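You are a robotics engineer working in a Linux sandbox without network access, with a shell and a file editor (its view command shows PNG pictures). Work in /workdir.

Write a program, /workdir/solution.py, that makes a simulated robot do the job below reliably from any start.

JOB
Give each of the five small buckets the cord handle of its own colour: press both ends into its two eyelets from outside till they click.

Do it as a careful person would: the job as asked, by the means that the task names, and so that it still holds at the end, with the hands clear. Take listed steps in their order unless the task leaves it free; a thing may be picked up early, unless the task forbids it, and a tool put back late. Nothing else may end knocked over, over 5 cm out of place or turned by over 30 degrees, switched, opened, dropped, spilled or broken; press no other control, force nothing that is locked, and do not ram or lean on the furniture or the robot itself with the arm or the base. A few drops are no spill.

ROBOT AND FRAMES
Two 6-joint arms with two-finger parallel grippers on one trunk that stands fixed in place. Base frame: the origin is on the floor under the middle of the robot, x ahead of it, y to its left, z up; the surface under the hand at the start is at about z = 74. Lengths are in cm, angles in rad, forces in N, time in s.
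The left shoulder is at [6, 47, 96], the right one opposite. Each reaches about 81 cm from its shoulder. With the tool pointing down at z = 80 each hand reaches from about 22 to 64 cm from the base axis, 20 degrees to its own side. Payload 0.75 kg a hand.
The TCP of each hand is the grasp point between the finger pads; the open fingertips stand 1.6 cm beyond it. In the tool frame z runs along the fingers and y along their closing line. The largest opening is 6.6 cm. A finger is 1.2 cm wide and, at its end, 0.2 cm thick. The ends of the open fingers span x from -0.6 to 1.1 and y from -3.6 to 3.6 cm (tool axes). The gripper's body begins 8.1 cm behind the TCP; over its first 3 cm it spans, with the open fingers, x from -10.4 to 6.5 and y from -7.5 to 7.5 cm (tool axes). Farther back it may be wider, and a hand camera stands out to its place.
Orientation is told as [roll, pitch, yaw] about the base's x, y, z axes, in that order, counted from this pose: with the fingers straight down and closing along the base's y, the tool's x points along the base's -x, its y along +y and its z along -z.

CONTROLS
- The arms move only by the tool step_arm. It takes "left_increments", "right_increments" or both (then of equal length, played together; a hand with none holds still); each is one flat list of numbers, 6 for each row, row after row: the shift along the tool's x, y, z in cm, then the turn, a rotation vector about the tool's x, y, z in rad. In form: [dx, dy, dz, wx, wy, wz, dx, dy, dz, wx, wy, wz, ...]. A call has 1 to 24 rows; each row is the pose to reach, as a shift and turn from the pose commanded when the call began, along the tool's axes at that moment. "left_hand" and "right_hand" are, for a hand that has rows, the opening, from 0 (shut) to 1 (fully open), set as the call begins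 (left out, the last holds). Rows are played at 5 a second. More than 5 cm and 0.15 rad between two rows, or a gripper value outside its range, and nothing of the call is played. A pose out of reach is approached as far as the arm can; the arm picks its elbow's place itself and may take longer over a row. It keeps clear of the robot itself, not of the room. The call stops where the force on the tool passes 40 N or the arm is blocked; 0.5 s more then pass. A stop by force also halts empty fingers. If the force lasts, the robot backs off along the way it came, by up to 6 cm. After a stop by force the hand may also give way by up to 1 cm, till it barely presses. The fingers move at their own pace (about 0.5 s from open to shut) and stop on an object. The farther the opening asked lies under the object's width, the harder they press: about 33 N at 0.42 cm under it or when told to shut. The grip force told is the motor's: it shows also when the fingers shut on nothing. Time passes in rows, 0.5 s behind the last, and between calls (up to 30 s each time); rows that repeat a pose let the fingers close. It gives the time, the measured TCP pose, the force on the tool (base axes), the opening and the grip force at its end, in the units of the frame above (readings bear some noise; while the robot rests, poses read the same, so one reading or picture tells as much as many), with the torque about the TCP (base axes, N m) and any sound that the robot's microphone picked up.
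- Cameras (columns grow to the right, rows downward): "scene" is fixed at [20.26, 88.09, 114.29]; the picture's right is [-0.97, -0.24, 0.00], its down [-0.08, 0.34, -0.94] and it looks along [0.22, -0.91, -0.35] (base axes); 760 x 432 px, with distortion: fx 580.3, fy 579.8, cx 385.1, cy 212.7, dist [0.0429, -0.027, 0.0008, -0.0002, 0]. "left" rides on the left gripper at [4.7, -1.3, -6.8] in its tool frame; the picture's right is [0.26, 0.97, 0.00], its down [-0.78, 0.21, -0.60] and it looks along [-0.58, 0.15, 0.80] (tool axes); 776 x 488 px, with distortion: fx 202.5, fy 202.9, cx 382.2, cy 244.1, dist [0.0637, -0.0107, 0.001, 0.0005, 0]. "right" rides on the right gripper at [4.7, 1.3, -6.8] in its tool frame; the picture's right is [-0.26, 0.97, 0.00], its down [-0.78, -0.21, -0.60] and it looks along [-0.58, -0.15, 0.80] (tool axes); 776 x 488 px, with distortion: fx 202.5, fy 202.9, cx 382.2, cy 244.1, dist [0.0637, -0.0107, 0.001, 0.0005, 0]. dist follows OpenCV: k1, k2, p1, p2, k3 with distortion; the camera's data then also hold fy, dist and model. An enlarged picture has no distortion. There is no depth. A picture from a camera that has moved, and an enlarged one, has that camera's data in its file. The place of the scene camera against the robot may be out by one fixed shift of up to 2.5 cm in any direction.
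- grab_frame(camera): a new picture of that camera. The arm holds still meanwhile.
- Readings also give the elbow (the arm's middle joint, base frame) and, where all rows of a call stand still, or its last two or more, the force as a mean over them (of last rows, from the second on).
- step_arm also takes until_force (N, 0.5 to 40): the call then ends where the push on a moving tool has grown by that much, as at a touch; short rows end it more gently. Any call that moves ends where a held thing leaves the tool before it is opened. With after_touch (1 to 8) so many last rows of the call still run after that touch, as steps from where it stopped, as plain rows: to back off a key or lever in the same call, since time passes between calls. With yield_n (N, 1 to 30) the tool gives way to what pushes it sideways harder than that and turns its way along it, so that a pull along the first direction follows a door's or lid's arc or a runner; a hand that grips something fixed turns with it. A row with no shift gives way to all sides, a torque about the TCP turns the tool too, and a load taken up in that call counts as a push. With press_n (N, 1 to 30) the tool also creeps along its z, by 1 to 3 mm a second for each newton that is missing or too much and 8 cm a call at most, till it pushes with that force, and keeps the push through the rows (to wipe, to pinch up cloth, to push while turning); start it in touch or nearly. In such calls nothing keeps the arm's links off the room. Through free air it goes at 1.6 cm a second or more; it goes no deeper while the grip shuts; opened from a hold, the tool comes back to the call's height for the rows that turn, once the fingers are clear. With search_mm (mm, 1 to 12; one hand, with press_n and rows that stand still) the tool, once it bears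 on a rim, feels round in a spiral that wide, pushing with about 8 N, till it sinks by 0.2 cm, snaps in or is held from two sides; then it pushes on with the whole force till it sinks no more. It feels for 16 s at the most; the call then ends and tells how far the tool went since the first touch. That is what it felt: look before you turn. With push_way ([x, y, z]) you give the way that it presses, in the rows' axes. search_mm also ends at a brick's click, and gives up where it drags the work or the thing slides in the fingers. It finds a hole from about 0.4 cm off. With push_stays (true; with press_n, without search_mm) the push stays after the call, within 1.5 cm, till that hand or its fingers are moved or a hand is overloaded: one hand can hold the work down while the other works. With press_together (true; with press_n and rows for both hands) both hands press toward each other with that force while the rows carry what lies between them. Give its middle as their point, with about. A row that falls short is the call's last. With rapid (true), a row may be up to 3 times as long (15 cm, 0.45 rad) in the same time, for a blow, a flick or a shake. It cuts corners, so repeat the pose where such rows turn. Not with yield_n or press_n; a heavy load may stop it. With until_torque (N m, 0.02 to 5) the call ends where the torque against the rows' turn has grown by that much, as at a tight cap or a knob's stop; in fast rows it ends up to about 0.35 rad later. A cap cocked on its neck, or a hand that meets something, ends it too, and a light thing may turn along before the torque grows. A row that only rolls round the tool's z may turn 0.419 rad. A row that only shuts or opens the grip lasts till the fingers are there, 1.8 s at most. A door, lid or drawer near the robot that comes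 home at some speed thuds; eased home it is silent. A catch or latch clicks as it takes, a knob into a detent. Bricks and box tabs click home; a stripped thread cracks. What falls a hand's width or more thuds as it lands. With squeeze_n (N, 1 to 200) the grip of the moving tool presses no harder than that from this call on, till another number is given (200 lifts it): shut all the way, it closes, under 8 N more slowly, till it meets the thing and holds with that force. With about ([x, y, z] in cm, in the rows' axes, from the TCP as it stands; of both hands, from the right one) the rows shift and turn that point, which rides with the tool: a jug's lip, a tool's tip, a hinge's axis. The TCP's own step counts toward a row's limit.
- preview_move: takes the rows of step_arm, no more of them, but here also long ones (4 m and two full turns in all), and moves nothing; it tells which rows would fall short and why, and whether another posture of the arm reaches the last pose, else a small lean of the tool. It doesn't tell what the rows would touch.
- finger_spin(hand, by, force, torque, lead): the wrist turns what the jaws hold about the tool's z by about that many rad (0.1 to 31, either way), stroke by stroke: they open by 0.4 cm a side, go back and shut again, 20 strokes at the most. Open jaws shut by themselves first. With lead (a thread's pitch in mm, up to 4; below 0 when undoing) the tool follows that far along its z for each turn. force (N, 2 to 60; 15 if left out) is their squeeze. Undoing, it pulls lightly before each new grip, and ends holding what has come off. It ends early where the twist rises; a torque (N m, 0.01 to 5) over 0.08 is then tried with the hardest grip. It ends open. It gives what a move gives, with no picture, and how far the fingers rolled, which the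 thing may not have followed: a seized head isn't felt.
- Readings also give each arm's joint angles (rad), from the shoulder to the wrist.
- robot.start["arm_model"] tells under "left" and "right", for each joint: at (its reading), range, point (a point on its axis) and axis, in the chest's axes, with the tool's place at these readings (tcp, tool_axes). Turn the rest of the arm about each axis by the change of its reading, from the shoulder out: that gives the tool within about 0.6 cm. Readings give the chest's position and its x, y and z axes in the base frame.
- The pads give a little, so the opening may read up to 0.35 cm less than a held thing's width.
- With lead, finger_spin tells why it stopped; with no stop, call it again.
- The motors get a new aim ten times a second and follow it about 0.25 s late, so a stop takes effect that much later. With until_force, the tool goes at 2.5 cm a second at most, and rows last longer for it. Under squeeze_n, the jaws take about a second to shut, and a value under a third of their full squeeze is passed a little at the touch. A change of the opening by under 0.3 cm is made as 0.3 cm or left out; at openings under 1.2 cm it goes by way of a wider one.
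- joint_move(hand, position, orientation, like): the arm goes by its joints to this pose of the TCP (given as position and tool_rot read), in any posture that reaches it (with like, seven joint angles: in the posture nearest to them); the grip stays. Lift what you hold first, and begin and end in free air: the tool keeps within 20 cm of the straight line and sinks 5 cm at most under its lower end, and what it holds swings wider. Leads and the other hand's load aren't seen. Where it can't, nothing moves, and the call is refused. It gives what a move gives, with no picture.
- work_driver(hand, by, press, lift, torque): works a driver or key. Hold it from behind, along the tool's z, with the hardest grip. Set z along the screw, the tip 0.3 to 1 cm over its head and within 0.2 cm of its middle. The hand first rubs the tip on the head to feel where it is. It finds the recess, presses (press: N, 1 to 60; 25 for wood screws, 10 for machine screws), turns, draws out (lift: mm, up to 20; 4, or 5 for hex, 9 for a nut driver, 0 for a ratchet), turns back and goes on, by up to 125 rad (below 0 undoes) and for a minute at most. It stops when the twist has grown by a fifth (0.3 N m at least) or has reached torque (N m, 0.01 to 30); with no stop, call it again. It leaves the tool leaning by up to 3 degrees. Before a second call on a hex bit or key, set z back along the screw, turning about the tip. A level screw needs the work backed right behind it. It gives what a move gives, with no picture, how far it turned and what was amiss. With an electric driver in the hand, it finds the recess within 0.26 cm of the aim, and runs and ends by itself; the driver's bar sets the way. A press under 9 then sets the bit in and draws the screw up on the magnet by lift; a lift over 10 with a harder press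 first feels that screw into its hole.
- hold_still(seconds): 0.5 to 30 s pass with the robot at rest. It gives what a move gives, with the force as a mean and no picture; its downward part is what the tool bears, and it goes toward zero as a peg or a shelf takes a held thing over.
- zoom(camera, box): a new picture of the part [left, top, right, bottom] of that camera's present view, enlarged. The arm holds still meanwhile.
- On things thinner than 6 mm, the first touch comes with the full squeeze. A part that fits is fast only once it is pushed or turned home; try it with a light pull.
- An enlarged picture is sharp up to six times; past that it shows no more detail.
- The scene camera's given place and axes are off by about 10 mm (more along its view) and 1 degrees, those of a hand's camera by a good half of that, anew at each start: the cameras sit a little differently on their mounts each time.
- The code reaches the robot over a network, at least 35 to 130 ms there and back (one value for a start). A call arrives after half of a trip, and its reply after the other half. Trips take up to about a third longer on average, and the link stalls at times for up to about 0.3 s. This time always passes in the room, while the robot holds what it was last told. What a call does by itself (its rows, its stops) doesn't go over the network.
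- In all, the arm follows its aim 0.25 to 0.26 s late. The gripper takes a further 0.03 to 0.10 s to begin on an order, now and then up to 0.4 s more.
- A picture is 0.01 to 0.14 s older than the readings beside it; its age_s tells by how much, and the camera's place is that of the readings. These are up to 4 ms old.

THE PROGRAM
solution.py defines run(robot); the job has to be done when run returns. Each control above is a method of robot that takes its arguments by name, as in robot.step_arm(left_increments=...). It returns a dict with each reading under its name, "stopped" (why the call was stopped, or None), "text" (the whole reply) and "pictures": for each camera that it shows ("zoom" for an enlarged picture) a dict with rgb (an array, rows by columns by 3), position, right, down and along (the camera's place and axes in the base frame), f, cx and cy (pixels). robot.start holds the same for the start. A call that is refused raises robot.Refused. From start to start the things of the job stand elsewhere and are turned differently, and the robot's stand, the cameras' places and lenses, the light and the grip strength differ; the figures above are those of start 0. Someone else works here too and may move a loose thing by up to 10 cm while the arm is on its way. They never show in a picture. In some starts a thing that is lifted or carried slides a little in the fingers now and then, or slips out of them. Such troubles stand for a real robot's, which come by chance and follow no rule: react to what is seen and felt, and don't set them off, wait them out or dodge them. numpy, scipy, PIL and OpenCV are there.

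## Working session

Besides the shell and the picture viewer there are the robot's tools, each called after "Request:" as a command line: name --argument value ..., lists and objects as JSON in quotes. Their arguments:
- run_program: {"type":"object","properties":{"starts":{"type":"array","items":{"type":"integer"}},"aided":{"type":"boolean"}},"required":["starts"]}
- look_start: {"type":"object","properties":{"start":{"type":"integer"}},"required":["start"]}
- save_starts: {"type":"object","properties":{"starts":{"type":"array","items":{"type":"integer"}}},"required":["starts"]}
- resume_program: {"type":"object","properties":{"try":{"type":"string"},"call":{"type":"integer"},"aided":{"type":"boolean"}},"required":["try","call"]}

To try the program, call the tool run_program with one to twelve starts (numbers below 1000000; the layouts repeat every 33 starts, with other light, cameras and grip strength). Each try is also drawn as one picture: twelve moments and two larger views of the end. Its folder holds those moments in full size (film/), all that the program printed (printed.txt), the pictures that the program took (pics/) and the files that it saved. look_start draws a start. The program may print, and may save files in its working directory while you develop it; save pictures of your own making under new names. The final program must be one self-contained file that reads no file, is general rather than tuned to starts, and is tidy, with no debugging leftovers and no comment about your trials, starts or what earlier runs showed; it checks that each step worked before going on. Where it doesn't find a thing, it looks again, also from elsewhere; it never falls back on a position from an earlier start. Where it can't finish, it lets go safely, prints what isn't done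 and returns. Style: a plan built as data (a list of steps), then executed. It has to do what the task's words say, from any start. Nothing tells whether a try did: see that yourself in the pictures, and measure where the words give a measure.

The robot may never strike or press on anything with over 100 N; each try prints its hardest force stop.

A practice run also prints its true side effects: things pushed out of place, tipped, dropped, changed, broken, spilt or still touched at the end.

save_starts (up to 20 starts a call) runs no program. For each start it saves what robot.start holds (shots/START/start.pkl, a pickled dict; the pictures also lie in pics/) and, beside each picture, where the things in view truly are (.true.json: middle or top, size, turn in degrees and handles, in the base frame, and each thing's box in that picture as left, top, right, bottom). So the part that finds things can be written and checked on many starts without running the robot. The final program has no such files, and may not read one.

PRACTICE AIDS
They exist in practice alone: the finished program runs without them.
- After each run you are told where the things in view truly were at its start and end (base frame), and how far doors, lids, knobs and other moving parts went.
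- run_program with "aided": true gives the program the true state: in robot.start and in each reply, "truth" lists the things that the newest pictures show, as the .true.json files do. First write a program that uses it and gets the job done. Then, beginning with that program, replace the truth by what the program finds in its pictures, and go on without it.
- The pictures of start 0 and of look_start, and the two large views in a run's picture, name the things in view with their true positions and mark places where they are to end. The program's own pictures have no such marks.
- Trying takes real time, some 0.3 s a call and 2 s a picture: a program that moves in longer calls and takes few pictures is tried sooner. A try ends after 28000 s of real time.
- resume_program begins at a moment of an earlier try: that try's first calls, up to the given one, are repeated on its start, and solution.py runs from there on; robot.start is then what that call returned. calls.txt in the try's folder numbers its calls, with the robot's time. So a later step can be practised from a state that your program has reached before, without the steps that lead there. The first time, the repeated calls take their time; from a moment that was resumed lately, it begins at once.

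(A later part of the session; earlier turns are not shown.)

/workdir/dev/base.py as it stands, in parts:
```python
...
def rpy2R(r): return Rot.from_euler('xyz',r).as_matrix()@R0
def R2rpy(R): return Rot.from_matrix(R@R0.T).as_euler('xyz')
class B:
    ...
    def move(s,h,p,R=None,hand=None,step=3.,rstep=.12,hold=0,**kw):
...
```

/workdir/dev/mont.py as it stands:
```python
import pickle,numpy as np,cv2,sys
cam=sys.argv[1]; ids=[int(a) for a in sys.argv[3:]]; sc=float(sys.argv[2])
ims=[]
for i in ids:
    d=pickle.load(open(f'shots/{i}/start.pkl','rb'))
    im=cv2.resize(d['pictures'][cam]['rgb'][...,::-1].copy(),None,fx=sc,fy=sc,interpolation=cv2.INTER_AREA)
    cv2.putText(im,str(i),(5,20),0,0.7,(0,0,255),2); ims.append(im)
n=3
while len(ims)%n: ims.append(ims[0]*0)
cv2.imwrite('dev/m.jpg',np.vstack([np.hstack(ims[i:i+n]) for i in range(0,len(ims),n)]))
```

```bash
cd /workdir/runs/003_start0; ls -R . | head -70; cut -c1-400 printed.txt | head -60; cat calls.txt | cut -c1-200
```

```text
.:
a1.pkl
a2.pkl
a3.pkl
a4.pkl
a5.pkl
a6.pkl
a7.pkl
a8.pkl
a9.pkl
calls.txt
film
film.png
pics
printed.txt
solution.py

./film:
00_0s.png
01_0s.png
02_6s.png
03_6s.png
04_6s.png
05_11s.png
06_11s.png
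07_11s.png
08_11s.png
09_11s.png
10_11s.png
11_11s.png

./pics:
000_left.json
000_left.png
000_right.json
000_right.png
000_scene.json
000_scene.png
002_left.json
002_left.png
003_zoom.json
003_zoom.png
005_left.json
005_left.png
006_zoom.json
006_zoom.png
011_left.json
011_left.png
012_zoom.json
012_zoom.png
014_left.json
014_left.png
015_zoom.json
015_zoom.png
016_zoom.json
016_zoom.png
018_scene.json
018_scene.png
019_zoom.json
019_zoom.png
/workdir/runs/003_start0
 left t 2.5 cmd [30. 34. 84.] [0.009 0.009 0.   ] pos [29.94, 33.86, 84.05] [0.005, 0.014, -0.004] F [1.8, -1.4, -1.0] w 6.59 None
time_s: 2.5
left_position: [29.94, 33.86, 84.05]
left_tool_rot: [0.005, 0.014, -0.004]
left_contact_force: [1.8, -1.4, -1.0]
left_torque: [0.05, 0.01, -0.02]
left_grip_width: 6.59
left_gripper_force: 0.0
left_joint angles: [0.501, 0.033, 0.0, 2.349, 0.003, 0.775, 0.494]
left_elbow: [12.09, 43.68, 125.79]
right_position: [32.78, -13.34, 103.93]
right_tool_rot: [-0.009, 0.009, 0.001]
right_contact_force: [-1.4, -0.9, -0.7]
right_torque: [0.09, -0.03, 0.01]
right_grip_width: 6.59
right_gripper_force: 0.1
right_joint angles: [0.899, 0.253, 0.0, 1.306, 0.002, 1.595, 0.897]
right_elbow: [14.3, -36.61, 123.6]
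left joints allow a turn about the tool's z of: [3.491, -2.443]
chest position: [0.02, -0.0, 95.99]
chest axes: [[1.0, 0.0, 0.0], [0.0, 1.0, 0.0], [0.0, 0.0, 1.0]]
['stopped', 'text', 'time_s', 'left_position', 'left_tool_rot', 'left_contact_force', 'left_torque', 'left_grip_width', 'left_gripper_force', 'left_joint angles', 'left_elbow', 'right_position', 'right_tool_rot', 'right_contact_force', 'right_torque', 'right_grip_width', 'right_gripper_force', 'right_joint angles', 'right_elbow', "left joints allow a turn about the tool's z of", 'chest position', 
taken
['stopped', 'text', 'taken', 'truth', 'pictures']
4.19 times; it has an f, cx and cy of its own
{'position': array([25.15, 32.59, 90.86]), 'right': array([-0.2534,  0.9674,  0.0092]), 'down': array([0.7844, 0.1999, 0.5872]), 'along': array([ 0.5662,  0.156 , -0.8094]), 'f': 847.7, 'cx': 356.6, 'cy': 586.8, 'age_s': 0.028, 'rgb': (487, 776, 3)}
 left t 3.8 cmd [30.  34.  78.5] [0.009 0.009 0.   ] pos [30.23, 33.58, 79.01] [-0.005, -0.004, -0.002] F [0.7, 0.1, 1.5] w 6.59 None
 left t 5.8 cmd [30. 34. 92.] [0.009 0.009 0.   ] pos [29.7, 33.91, 91.39] [0.009, 0.026, 0.0] F [0.0, 0.0, -2.4] w 6.59 None
 left t 7.8 cmd [41.  18.5 88. ] [0.009 0.009 0.   ] pos [40.88, 18.6, 88.52] [0.0, 0.007, 0.0] F [-4.1, 3.1, -0.2] w 6.59 None
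 left t 8.8 cmd [41.  18.5 83. ] [0.009 0.009 0.   ] pos [41.25, 18.25, 83.79] [-0.002, 0.004, 0.002] F [1.6, -0.3, 1.4] w 1.37 None
 left t 10.4 cmd [41.  18.5 83. ] [0.009 0.009 0.   ] pos [41.2, 18.29, 83.54] [-0.002, 0.002, 0.002] F [0.8, -0.2, 1.5] w 6.59 None
{'name': 'cord handle', 'centre': [31.6, -5.0, 74.3], 'corners': [[29.1, -12.0, 74.6], [33.7, -12.2, 74.6], [33.6, 0.4, 74.2], [30.0, 0.6, 74.2]], 'top_z': 74.6}
{'name': 'cord end', 'centre': [29.0, -13.3, 74.6], 'size': [1.3, 1.3, 2.7], 'yaw': -2.0, 'tilt': 90, 'foot_top_z': [73.9, 75.3]}
{'name': 'cord end', 'centre': [33.6, -13.5, 74.6], 'size': [1.3, 1.3, 2.7], 'yaw': 178.0, 'tilt': 90, 'foot_top_z': [73.9, 75.3]}
{'name': 'cord handle', 'centre': [32.6, -22.9, 74.3], 'corners': [[28.2, -29.0, 74.6], [32.7, -30.4, 74.6], [36.0, -18.2, 74.2], [32.6, -17.1, 74.2]], 'top_z': 74.6}
{'name': 'cord end', 'centre': [27.8, -30.1, 74.6], 'size': [1.3, 1.3, 2.7], 'yaw': -16.0, 'tilt': 90, 'foot_top_z': [74.0, 75.3]}
{'name': 'cord end', 'centre': [32.3, -31.6, 74.6], 'size': [1.3, 1.3, 2.7], 'yaw': 160.0, 'tilt': 90, 'foot_top_z': [74.0, 75.3]}
{'name': 'cord handle', 'centre': [31.4, 12.8, 74.3], 'corners': [[28.9, 7.6, 74.2], [32.4, 7.1, 74.2], [34.8, 19.5, 74.6], [30.1, 20.2, 74.6]], 'top_z': 74.6}
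{'name': 'cord end', 'centre': [30.3, 21.5, 74.6], 'size': [1.3, 1.3, 2.7], 'yaw': -6.0, 'tilt': 90, 'foot_top_z': [74.0, 75.3]}
{'name': 'cord end', 'centre': [35.0, 20.8, 74.6], 'size': [1.3, 1.3, 2.7], 'yaw': 169.0, 'tilt': 90, 'foot_top_z': [74.0, 75.3]}
{'name': 'cord handle', 'centre': [30.3, 25.8, 74.3], 'corners': [[27.7, 32.9, 74.6], [28.6, 20.3, 74.2], [32.2, 20.4, 74.2], [32.5, 33.0, 74.6]], 'top_z': 74.6}
{'name': 'cord end', 'centre': [27.6, 34.1, 74.6], 'size': [1.3, 1.3, 2.7], 'yaw': 4.0, 'tilt': 90, 'foot_top_z': [74.0, 75.3]}
{'name': 'cord end', 'centre': [32.4, 34.3, 74.6], 'size': [1.3, 1.3, 2.7], 'yaw': 179.0, 'tilt': 90, 'foot_top_z': [74.0, 75.3]}
{'name': 'cord handle', 'centre': [36.1, -9.4, 74.3], 'corners': [[31.8, -3.2, 74.6], [35.9, -15.2, 74.2], [39.3, -14.2, 74.2], [36.4, -1.8, 74.6]], 'top_z': 74.6}
{'name': 'cord end', 'centre': [31.4, -2.0, 74.6], 'size': [1.3, 1.3, 2.7], 'yaw': 18.0, 'tilt': 90, 'foot_top_z': [74.0, 75.3]}
{'name': 'cord end', 'centre': [36.1, -0.6, 74.6], 'size': [1.3, 1.3, 2.7], 'yaw': -166.0, 'tilt': 90, 'foot_top_z': [74.0, 75.3]}
{'name': 'small bucket', 'centre': [51.1, 17.9, 79.4], 'size': [11.8, 12.0, 10.7], 'yaw': -99.0, 'tilt': 0, 'foot_top_z': [74.0, 84.7]}
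1 2.5 s step_arm
2 2.6 s grab_frame
3 2.8 s zoom
4 3.8 s step_arm
5 3.9 s grab_frame
6 4.1 s zoom
7 5.8 s step_arm
8 7.8 s step_arm
9 8.8 s step_arm
10 9.0 s grab_frame
11 9.1 s zoom
12 10.4 s step_arm
13 10.5 s grab_frame
14 10.6 s zoom
15 10.8 s zoom
16 11.0 s grab_frame
17 11.1 s zoom
```

```bash
cd /workdir; cat > dev/tile.py <<'E'
import sys,cv2,numpy as np
# tile.py ncols width files...
n=int(sys.argv[1]); w=int(sys.argv[2]); h=int(w*488/776); ims=[]
for f in sys.argv[3:]:
    im=cv2.imread(f); s=min(w/im.shape[1],h/im.shape[0])
    im=cv2.resize(im,None,fx=s,fy=s,interpolation=cv2.INTER_AREA)[:h,:w]
    o=np.zeros((h,w,3),np.uint8); o[:im.shape[0],:im.shape[1]]=im
    cv2.putText(o,f.split('/')[-1][:-4],(4,14),0,0.45,(0,0,255),1); ims.append(o)
while len(ims)%n: ims.append(ims[0]*0)
cv2.imwrite('/workdir/dev/m.jpg',np.vstack([np.hstack(ims[i:i+n]) for i in range(0,len(ims),n)]),[1,92])
E
cd runs/003_start0/pics; python3 /workdir/dev/tile.py 2 776 002_left.png 003_zoom.png 005_left.png 006_zoom.png 011_left.png 012_zoom.png 015_zoom.png 019_zoom.png
```

```text
(no output)
```

View /workdir/dev/m.jpg

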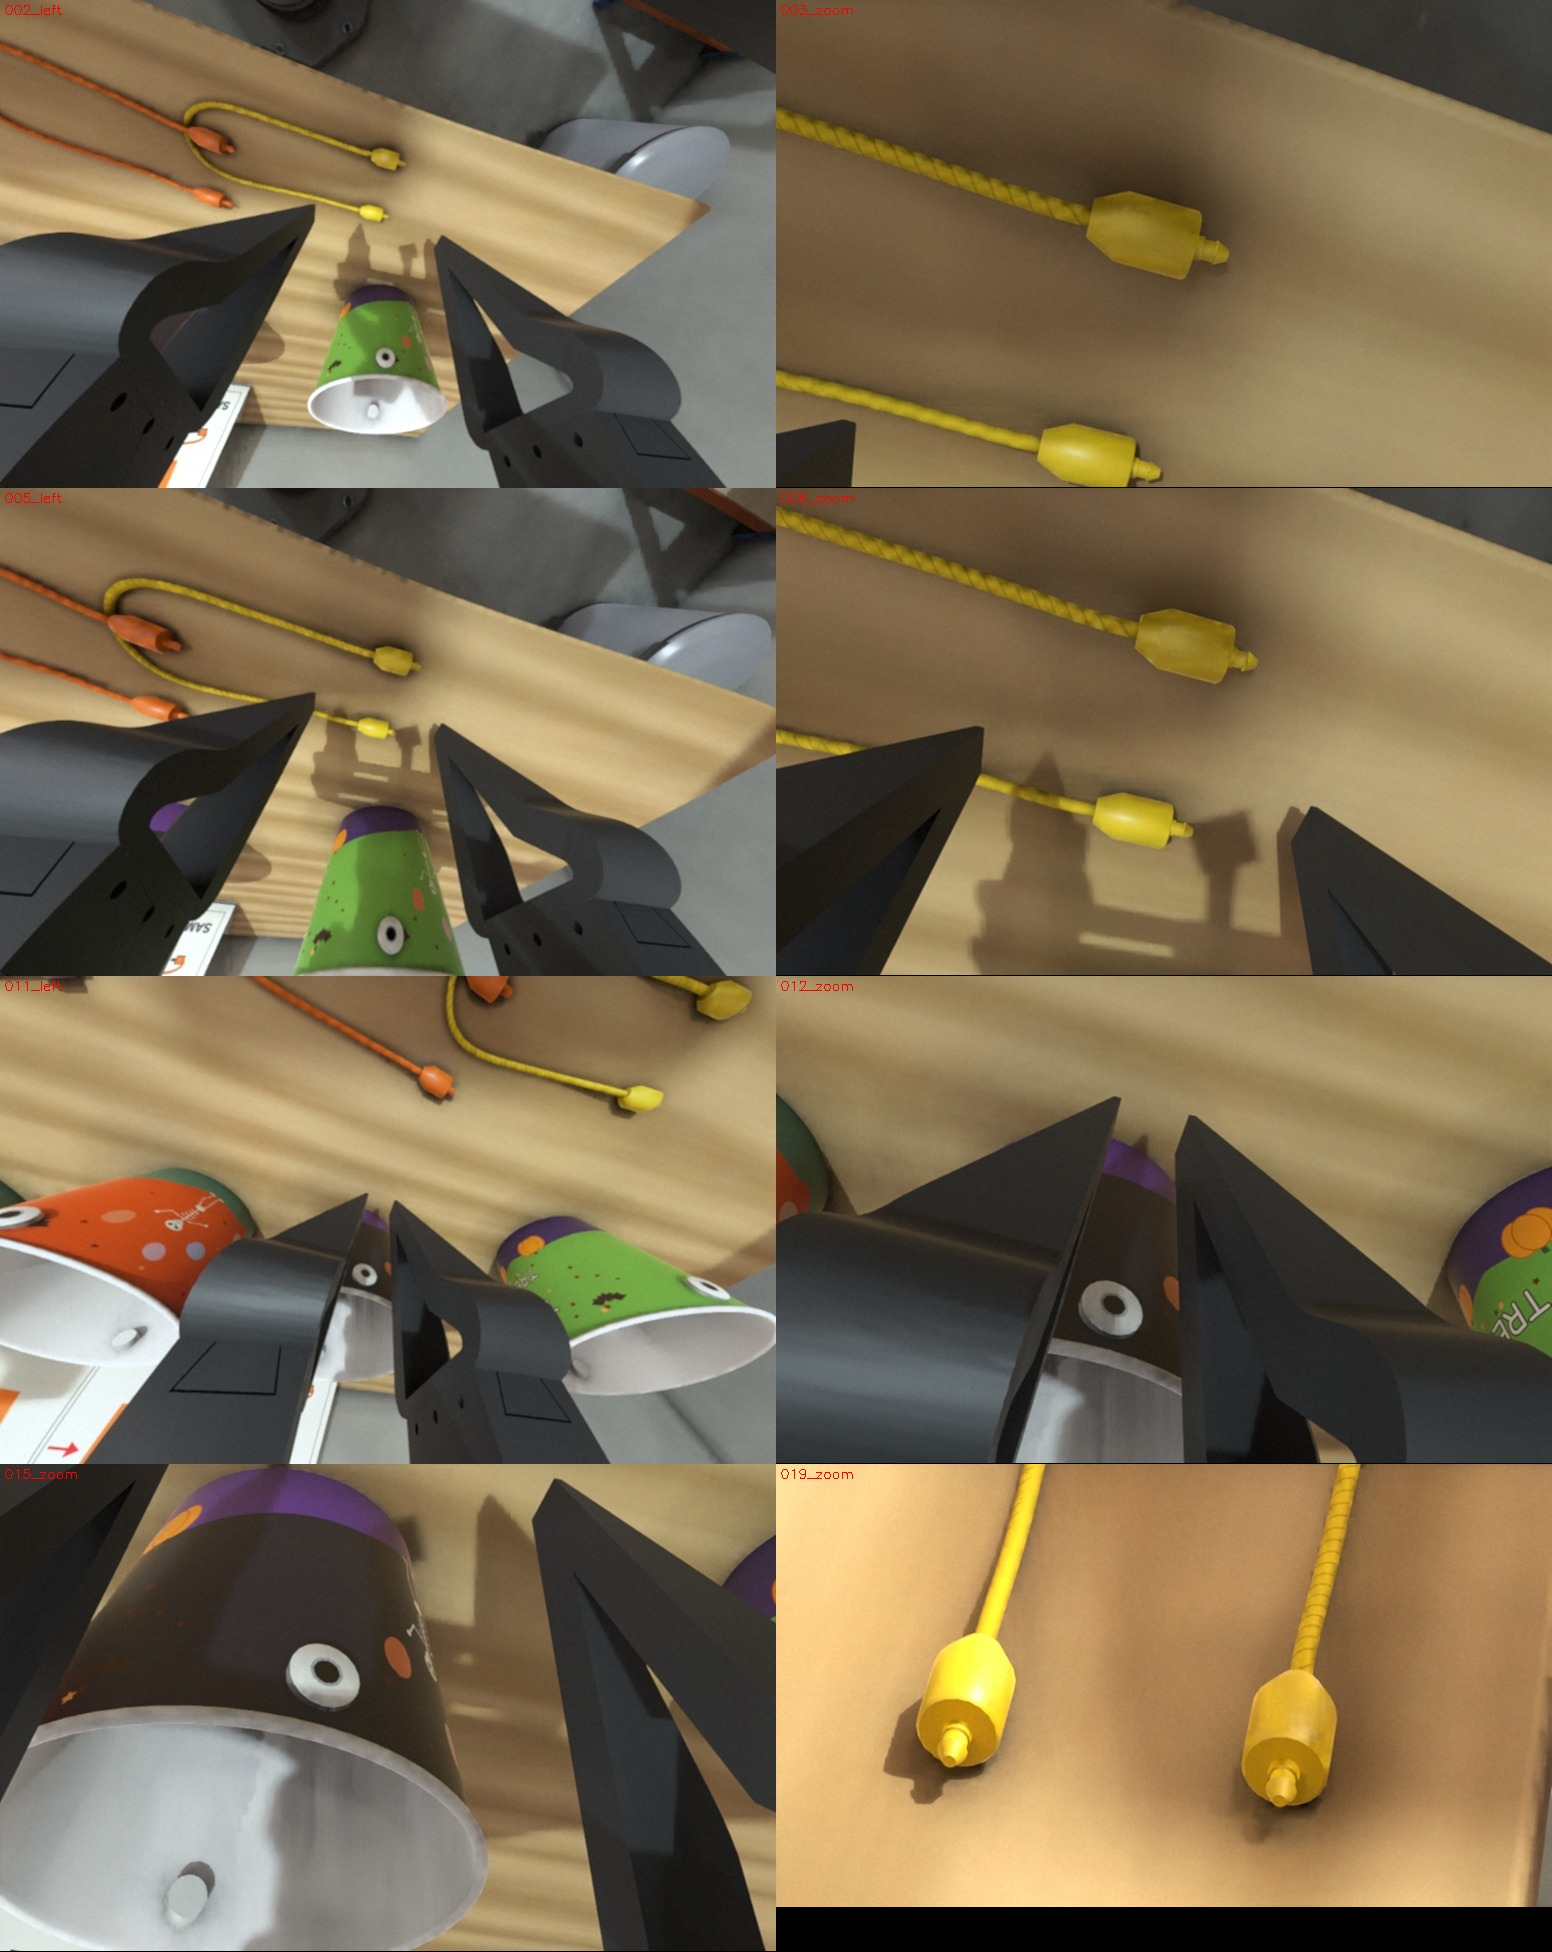

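View /workdir/runs/003_start0/pics/016_zoom.png

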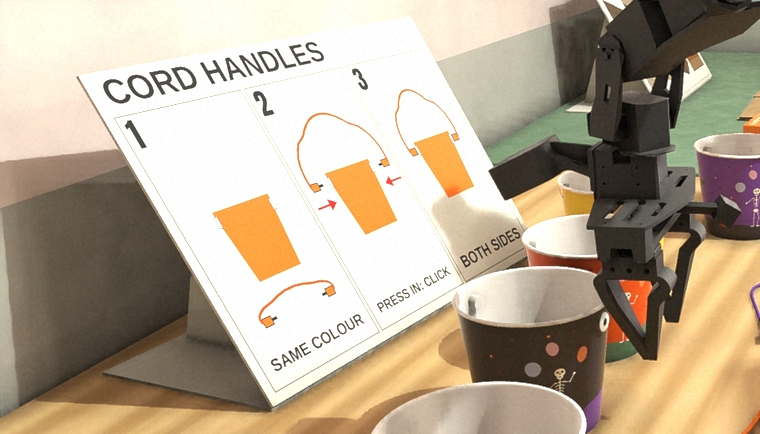

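```bash
cd /workdir; cat dev/base.py > solution.py; cat >> solution.py <<'E'
import sys
def run(robot):
    sys.stdout=open('log.txt','w')
    b=B(robot)
    def sh(tag):
        l=b.last; print(tag,l['time_s'],(np.array(l['left_position'])-b.cmd['left'][0]).round(2),(np.array(l['left_tool_rot'])-R2rpy(b.cmd['left'][1])).round(3),l['left_contact_force'],l['left_joint angles'])
    t=time.time()
    R=rpy2R([0,0,-1.57])
    p=np.array([35,8,86.])
    b.move('right',[30,-35,100])
    b.move('left',p,R); sh('arr')
    for s in (0.5,.5,1,2,4,8):
        b.last=robot.hold_still(seconds=s); sh('hold')
    for ax in range(3):
        for d in (.2,.2,.2,.2,-.2,-.2,-.2,-.2):
            p[ax]+=d; b.move('left',p); sh(f'step{ax} {d}')
    p[2]+=5; b.move('left',p); sh('up')
    for s in (0.5,.5,1,2,4,8):
        b.last=robot.hold_still(seconds=s); sh('hold')
    print('real',time.time()-t)
    print(robot.preview_move(left_increments=[-30,0,0,0,0,0])['text'])
    print(robot.preview_move(left_increments=[-3,0,0,0,0,0]))
    print(robot.preview_move(left_increments=[0,0,0,0,0,3.1])['text'])
    sys.stdout.flush()
E
```

```text
(no output)
```

Request:
run_program --starts '[0]' --aided true

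```text
start 0: the program ran to its end; ended at 67 s after 42 calls; force stops 0; side effects: none; picture: runs/004_start0/film.png
truly, at the start (base frame, cm): cord handle middle [31.6, -5.0, 74.3]; cord end middle [29.0, -13.3, 74.6], turned -2.0 degrees; cord end middle [33.6, -13.5, 74.6], turned 178.0 degrees; cord handle middle [32.6, -22.9, 74.3]; cord end middle [27.8, -30.1, 74.6], turned -16.0 degrees; cord end middle [32.3, -31.6, 74.6], turned 160.0 degrees; cord handle middle [31.4, 12.8, 74.3]; cord end middle [30.3, 21.5, 74.6], turned -6.0 degrees; cord end middle [35.0, 20.8, 74.6], turned 169.0 degrees; cord handle middle [30.3, 25.8, 74.3]; cord end middle [27.6, 34.1, 74.6], turned 4.0 degrees; cord end middle [32.4, 34.3, 74.6], turned 179.0 degrees; cord handle middle [36.1, -9.4, 74.3]; cord end middle [31.4, -2.0, 74.6], turned 18.0 degrees; cord end middle [36.1, -0.6, 74.6], turned -166.0 degrees; small bucket middle [51.1, 17.9, 79.4], turned -99.0 degrees
truly, at the end (base frame, cm): cord handle middle [31.6, -5.0, 74.3]; cord end middle [29.0, -13.3, 74.6], turned -2.0 degrees; cord end middle [33.6, -13.5, 74.6], turned 178.0 degrees; cord handle middle [32.6, -22.9, 74.3]; cord end middle [27.8, -30.1, 74.6], turned -16.0 degrees; cord end middle [32.3, -31.6, 74.6], turned 160.0 degrees; cord handle middle [31.4, 12.8, 74.3]; cord end middle [30.3, 21.5, 74.6], turned -6.0 degrees; cord end middle [35.0, 20.8, 74.6], turned 169.0 degrees; cord handle middle [30.3, 25.8, 74.3]; cord end middle [27.6, 34.1, 74.6], turned 4.0 degrees; cord end middle [32.4, 34.3, 74.6], turned 179.0 degrees; cord handle middle [36.1, -9.4, 74.3]; cord end middle [31.4, -2.0, 74.6], turned 18.0 degrees; cord end middle [36.1, -0.6,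 74.6], turned -166.0 degrees; small bucket middle [51.5, 3.0, 79.4], turned -86.0 degrees
```

```bash
cd /workdir; cat $(ls -d runs/* | tail -1)/log.txt
```

```text
arr 5.7 [0.03 0.2  0.37] [0.002 0.004 0.006] [-3.2, 3.3, 0.4] [0.93, 0.559, 0.0, 1.421, -0.005, 1.162, -0.634]
hold 6.8 [0.05 0.15 0.34] [0.003 0.002 0.004] [-2.6, 3.9, 1.0] [0.93, 0.56, 0.0, 1.419, -0.005, 1.162, -0.635]
hold 8.0 [0.08 0.14 0.35] [0.003 0.002 0.004] [-2.1, 3.1, 0.5] [0.93, 0.56, 0.0, 1.419, -0.005, 1.162, -0.635]
hold 9.6 [0.09 0.11 0.35] [0.003 0.002 0.004] [-2.1, 2.3, 0.4] [0.93, 0.562, 0.0, 1.417, -0.005, 1.162, -0.635]
hold 12.2 [0.11 0.05 0.36] [0.003 0.    0.003] [-0.5, 2.2, 1.3] [0.93, 0.562, 0.0, 1.417, -0.005, 1.162, -0.635]
hold 16.9 [0.11 0.   0.33] [0.005 0.    0.003] [-2.2, 2.2, 2.0] [0.932, 0.564, 0.0, 1.415, -0.005, 1.161, -0.635]
hold 25.6 [ 0.07 -0.02  0.25] [0.005 0.    0.003] [-1.1, 0.4, 0.2] [0.932, 0.565, 0.0, 1.414, -0.005, 1.161, -0.635]
step0 0.2 26.4 [-0.12 -0.04  0.25] [0.005 0.    0.001] [-3.2, 3.1, -0.3] [0.932, 0.565, 0.0, 1.414, -0.005, 1.161, -0.635]
step0 0.2 27.2 [-0.19 -0.11  0.36] [ 0.005 -0.002 -0.003] [-3.3, 3.8, 1.2] [0.93, 0.567, 0.0, 1.408, -0.005, 1.162, -0.641]
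step0 0.2 28.1 [-0.15 -0.11  0.35] [ 0.005 -0.002 -0.003] [-4.1, 4.1, 0.3] [0.927, 0.571, 0.0, 1.4, -0.005, 1.166, -0.644]
step0 0.2 28.9 [-0.1  -0.06  0.38] [ 0.007 -0.002 -0.002] [-2.8, 4.3, 0.0] [0.922, 0.574, 0.0, 1.393, -0.005, 1.169, -0.649]
step0 -0.2 29.8 [ 0.11 -0.06  0.38] [ 0.007 -0.002 -0.002] [0.2, -0.1, 0.4] [0.922, 0.574, 0.0, 1.393, -0.005, 1.169, -0.649]
step0 -0.2 30.6 [ 0.28 -0.01  0.29] [ 0.005  0.    -0.003] [1.5, -1.2, 0.8] [0.922, 0.574, 0.0, 1.395, -0.005, 1.169, -0.649]
step0 -0.2 31.4 [0.28 0.04 0.06] [ 0.004  0.002 -0.001] [1.2, -2.0, 0.4] [0.925, 0.576, 0.0, 1.403, -0.005, 1.162, -0.646]
step0 -0.2 32.3 [ 0.22  0.1  -0.19] [ 0.     0.005 -0.003] [2.4, -2.6, -0.5] [0.929, 0.576, 0.0, 1.412, -0.005, 1.159, -0.642]
step1 0.2 33.1 [ 0.11  0.01 -0.33] [-0.002  0.009 -0.003] [2.0, -2.6, -0.2] [0.929, 0.574, 0.0, 1.417, -0.005, 1.157, -0.642]
step1 0.2 34.0 [ 0.   -0.05 -0.58] [-0.003  0.012 -0.003] [1.6, -4.1, -0.1] [0.929, 0.574, 0.0, 1.426, -0.005, 1.154, -0.642]
step1 0.2 34.9 [-0.05 -0.01 -0.79] [-0.009  0.017 -0.003] [3.0, -4.0, -0.7] [0.927, 0.574, 0.0, 1.436, -0.005, 1.15, -0.644]
step1 0.2 35.7 [-0.16  0.03 -1.01] [-0.011  0.021 -0.003] [2.9, -4.4, 0.1] [0.925, 0.574, 0.0, 1.445, -0.005, 1.147, -0.646]
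step1 -0.2 36.5 [-0.16  0.24 -1.  ] [-0.011  0.021 -0.003] [0.9, -1.4, -1.0] [0.925, 0.574, 0.0, 1.445, -0.005, 1.147, -0.646]
step1 -0.2 37.4 [-0.06  0.29 -0.87] [-0.009  0.018 -0.003] [-1.2, 2.1, -0.8] [0.925, 0.574, 0.0, 1.44, -0.005, 1.147, -0.646]
step1 -0.2 38.2 [-0.02  0.33 -0.65] [-0.005  0.014 -0.003] [-1.0, 1.8, -1.4] [0.927, 0.574, 0.0, 1.433, -0.005, 1.15, -0.644]
step1 -0.2 39.1 [ 0.09  0.26 -0.37] [-0.002  0.009 -0.003] [-1.3, 3.1, -0.8] [0.929, 0.574, 0.0, 1.422, -0.005, 1.154, -0.642]
step2 0.2 40.0 [ 0.01  0.23 -0.49] [-0.004  0.011 -0.003] [-1.7, 2.3, -1.0] [0.93, 0.574, 0.0, 1.419, -0.005, 1.161, -0.641]
step2 0.2 40.8 [ 0.04  0.23 -0.61] [-0.003  0.012 -0.002] [-0.4, 0.6, -0.7] [0.93, 0.572, 0.0, 1.417, -0.005, 1.164, -0.641]
step2 0.2 41.7 [-0.01  0.26 -0.73] [-0.007  0.016 -0.002] [-0.7, 1.3, -1.5] [0.93, 0.572, 0.0, 1.414, -0.005, 1.171, -0.641]
step2 0.2 42.5 [-0.01  0.27 -0.85] [-0.007  0.016 -0.002] [-1.4, 1.7, -2.0] [0.93, 0.572, 0.0, 1.41, -0.005, 1.176, -0.641]
step2 -0.2 43.4 [ 0.    0.25 -0.63] [-0.007  0.016 -0.002] [0.5, -0.5, -0.2] [0.93, 0.572, 0.0, 1.41, -0.005, 1.176, -0.641]
step2 -0.2 44.2 [ 0.05  0.18 -0.4 ] [-0.005  0.012 -0.002] [-0.3, -0.1, 0.5] [0.93, 0.572, 0.0, 1.41, -0.005, 1.173, -0.641]
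step2 -0.2 45.1 [ 0.12  0.1  -0.22] [-0.002  0.009 -0.003] [1.1, -2.3, 0.2] [0.93, 0.572, 0.0, 1.41, -0.005, 1.166, -0.641]
step2 -0.2 45.9 [ 0.13  0.08 -0.02] [ 0.     0.007 -0.003] [0.7, -1.7, 0.2] [0.93, 0.572, 0.0, 1.412, -0.005, 1.164, -0.641]
up 47.0 [-0.11  0.36 -1.58] [-0.016  0.028 -0.002] [-0.6, -0.3, -1.6] [0.93, 0.534, 0.0, 1.354, -0.005, 1.285, -0.641]
hold 48.1 [-0.12  0.35 -1.48] [-0.016  0.028 -0.002] [0.2, -0.3, -2.1] [0.93, 0.534, 0.0, 1.351, -0.005, 1.288, -0.641]
hold 49.3 [-0.1   0.33 -1.43] [-0.016  0.028 -0.002] [0.1, -0.4, -2.3] [0.93, 0.534, 0.0, 1.351, -0.005, 1.288, -0.641]
hold 50.9 [-0.08  0.29 -1.34] [-0.014  0.026 -0.003] [0.5, -1.1, -2.2] [0.93, 0.532, 0.0, 1.349, -0.005, 1.29, -0.641]
hold 53.5 [-0.06  0.26 -1.26] [-0.014  0.025 -0.003] [1.3, -1.1, -1.9] [0.93, 0.531, 0.0, 1.349, -0.005, 1.29, -0.641]
hold 58.2 [-0.07  0.23 -1.13] [-0.012  0.023 -0.003] [1.8, -1.4, -1.5] [0.932, 0.529, 0.0, 1.347, -0.005, 1.29, -0.641]
hold 66.8 [-0.07  0.17 -0.91] [-0.009  0.019 -0.003] [1.6, -0.5, -1.5] [0.932, 0.525, 0.0, 1.347, -0.005, 1.292, -0.641]
real 52.50948929786682
left hand would fall short: row 1 (row 1: the arm is stretched; short by 17.9 cm and 0.0 rad; no clear posture reaches the last pose from here)
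{'stopped': None, 'text': 'every row is in reach', 'every row is in reach': '', 'truth': [{'name': 'cord handle', 'centre': [31.6, -5.0, 74.3], 'corners': [[29.1, -12.0, 74.6], [33.7, -12.2, 74.6], [33.6, 0.4, 74.2], [30.0, 0.6, 74.2]], 'top_z': 74.6}, {'name': 'cord end', 'centre': [29.0, -13.3, 74.6], 'size': [1.3, 1.3, 2.7], 'yaw': -2.0, 'tilt': 90, 'foot_top_z': [73.9, 75.3]}, {'name': 'cord end', 'centre': [33.6, -13.5, 74.6], 'size': [1.3, 1.3, 2.7], 'yaw': 178.0, 'tilt': 90, 'foot_top_z': [73.9, 75.3]}, {'name': 'cord handle', 'centre': [32.6, -22.9, 74.3], 'corners': [[28.2, -29.0, 74.6], [32.7, -30.4, 74.6], [36.0, -18.2, 74.2], [32.6, -17.1, 74.2]], 'top_z': 74.6}, {'name': 'cord end', 'centre': [27.8, -30.1, 74.6], 'size': [1.3, 1.3, 2.7], 'yaw': -16.0, 'tilt': 90, 'foot_top_z': [74.0, 75.3]}, {'name': 'cord end', 'centre': [32.3, -31.6, 74.6], 'size': [1.3, 1.3, 2.7], 'yaw': 160.0, 'tilt': 90, 'foot_top_z': [74.0, 75.3]}, {'name': 'cord handle', 'centre': [31.4, 12.8, 74.3], 'corners': [[28.9, 7.6, 74.2], [32.4, 7.1, 74.2], [34.8, 19.5, 74.6], [30.1, 20.2, 74.6]], 'top_z': 74.6}, {'name': 'cord end', 'centre': [30.3, 21.5, 74.6], 'size': [1.3, 1.3, 2.7], 'yaw': -6.0, 'tilt': 90, 'foot_top_z': [74.0, 75.3]}, {'name': 'cord end', 'centre': [35.0, 20.8, 74.6], 'size': [1.3, 1.3, 2.7], 'yaw': 169.0, 'tilt': 90, 'foot_top_z': [74.0, 75.3]}, {'name': 'cord handle', 'centre': [30.3, 25.8, 74.3], 'corners': [[27.7, 32.9, 74.6], [28.6, 20.3, 74.2], [32.2, 20.4, 74.2], [32.5, 33.0, 74.6]], 'top_z': 74.6}, {'name': 'cord end', 'centre': [27.6, 34.1, 74.6], 'size': [1.3, 1.3, 2.7], 'yaw': 4.0, 'tilt': 90, 'foot_top_z': [74.0, 75.3]}, {'name': 'cord end', 'centre': [32.4, 34.3, 74.6], 'size': [1.3, 1.3, 2.7], 'yaw': 179.0, 'tilt': 90, 'foot_top_z': [74.0, 75.3]}, {'name':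 'cord handle', 'centre': [36.1, -9.4, 74.3], 'corners': [[31.8, -3.2, 74.6], [35.9, -15.2, 74.2], [39.3, -14.2, 74.2], [36.4, -1.8, 74.6]], 'top_z': 74.6}, {'name': 'cord end', 'centre': [31.4, -2.0, 74.6], 'size': [1.3, 1.3, 2.7], 'yaw': 18.0, 'tilt': 90, 'foot_top_z': [74.0, 75.3]}, {'name': 'cord end', 'centre': [36.1, -0.6, 74.6], 'size': [1.3, 1.3, 2.7], 'yaw': -166.0, 'tilt': 90, 'foot_top_z': [74.0, 75.3]}, {'name': 'small bucket', 'centre': [51.5, 3.0, 79.4], 'size': [11.8, 12.0, 10.7], 'yaw': -86.0, 'tilt': 0, 'foot_top_z': [74.0, 84.7]}], 'pictures': {}}
left hand would fall short: row 1 (row 1: joint 6 at its end (1 is at the shoulder); short by 0.1 cm and 0.681 rad; another posture of the arm reaches the last pose)
```

```bash
cd /workdir; python3 dev/mont.py right 0.75 2 3 4 7 10 12 17 22 29 30 31 21; python3 - <<'E'
import pickle,numpy as np,sys
sys.path.insert(0,'dev')
from base import *
for i in range(0,33,3):
    d=pickle.load(open(f'shots/{i}/start.pkl','rb'))
    for h in ('left',):
        p=d['pictures'][h]; R=rpy2R(d[h+'_tool_rot'])
        print(i,h,p['rgb'].shape,p['f'],p['cx'],p['cy'],p['dist'][:2],(R.T@(p['position']-d[h+'_position'])).round(2),(R.T@p['along']).round(3),d[h+'_position'],d['right_position'])
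E
```

```text
0 left (488, 776, 3) 202.5 382.2 244.1 [ 0.0637 -0.0107] [ 4.8  -1.26 -6.75] [-0.576  0.153  0.803] [37.15, 19.27, 101.77] [32.79, -13.33, 103.9]
3 left (488, 776, 3) 202.5 382.2 244.1 [ 0.0637 -0.0107] [ 4.84 -1.25 -6.77] [-0.577  0.153  0.802] [35.85, 29.22, 105.36] [35.3, -2.26, 98.37]
6 left (488, 776, 3) 202.5 382.2 244.1 [ 0.0637 -0.0107] [ 4.75 -1.34 -6.78] [-0.576  0.154  0.803] [38.52, 24.19, 104.77] [33.64, -11.12, 104.52]
9 left (488, 776, 3) 202.5 382.2 244.1 [ 0.0637 -0.0107] [ 4.71 -1.31 -6.8 ] [-0.577  0.153  0.802] [33.1, 12.59, 98.62] [37.66, -18.03, 98.56]
12 left (488, 776, 3) 202.5 382.2 244.1 [ 0.0637 -0.0107] [ 4.68 -1.28 -6.75] [-0.577  0.152  0.803] [32.97, 12.96, 98.54] [26.41, -12.06, 107.76]
15 left (488, 776, 3) 202.5 382.2 244.1 [ 0.0637 -0.0107] [ 4.77 -1.32 -6.79] [-0.577  0.154  0.802] [37.76, 18.02, 100.83] [33.09, -12.66, 100.6]
18 left (488, 776, 3) 202.5 382.2 244.1 [ 0.0637 -0.0107] [ 4.79 -1.23 -6.79] [-0.576  0.153  0.803] [35.48, 22.15, 103.58] [27.81, -8.32, 107.2]
21 left (488, 776, 3) 202.5 382.2 244.1 [ 0.0637 -0.0107] [ 4.65 -1.28 -6.76] [-0.576  0.152  0.803] [30.66, 17.65, 109.12] [33.74, -10.67, 98.5]
24 left (488, 776, 3) 202.5 382.2 244.1 [ 0.0637 -0.0107] [ 4.81 -1.29 -6.76] [-0.576  0.155  0.803] [31.43, 16.41, 109.37] [38.23, -16.91, 98.61]
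27 left (488, 776, 3) 202.5 382.2 244.1 [ 0.0637 -0.0107] [ 4.77 -1.32 -6.78] [-0.576  0.155  0.802] [35.45, 22.14, 105.99] [32.49, -14.08, 103.07]
30 left (488, 776, 3) 202.5 382.2 244.1 [ 0.0637 -0.0107] [ 4.8  -1.32 -6.76] [-0.577  0.153  0.802] [33.28, 12.19, 101.7] [31.05, -17.15, 111.26]
```

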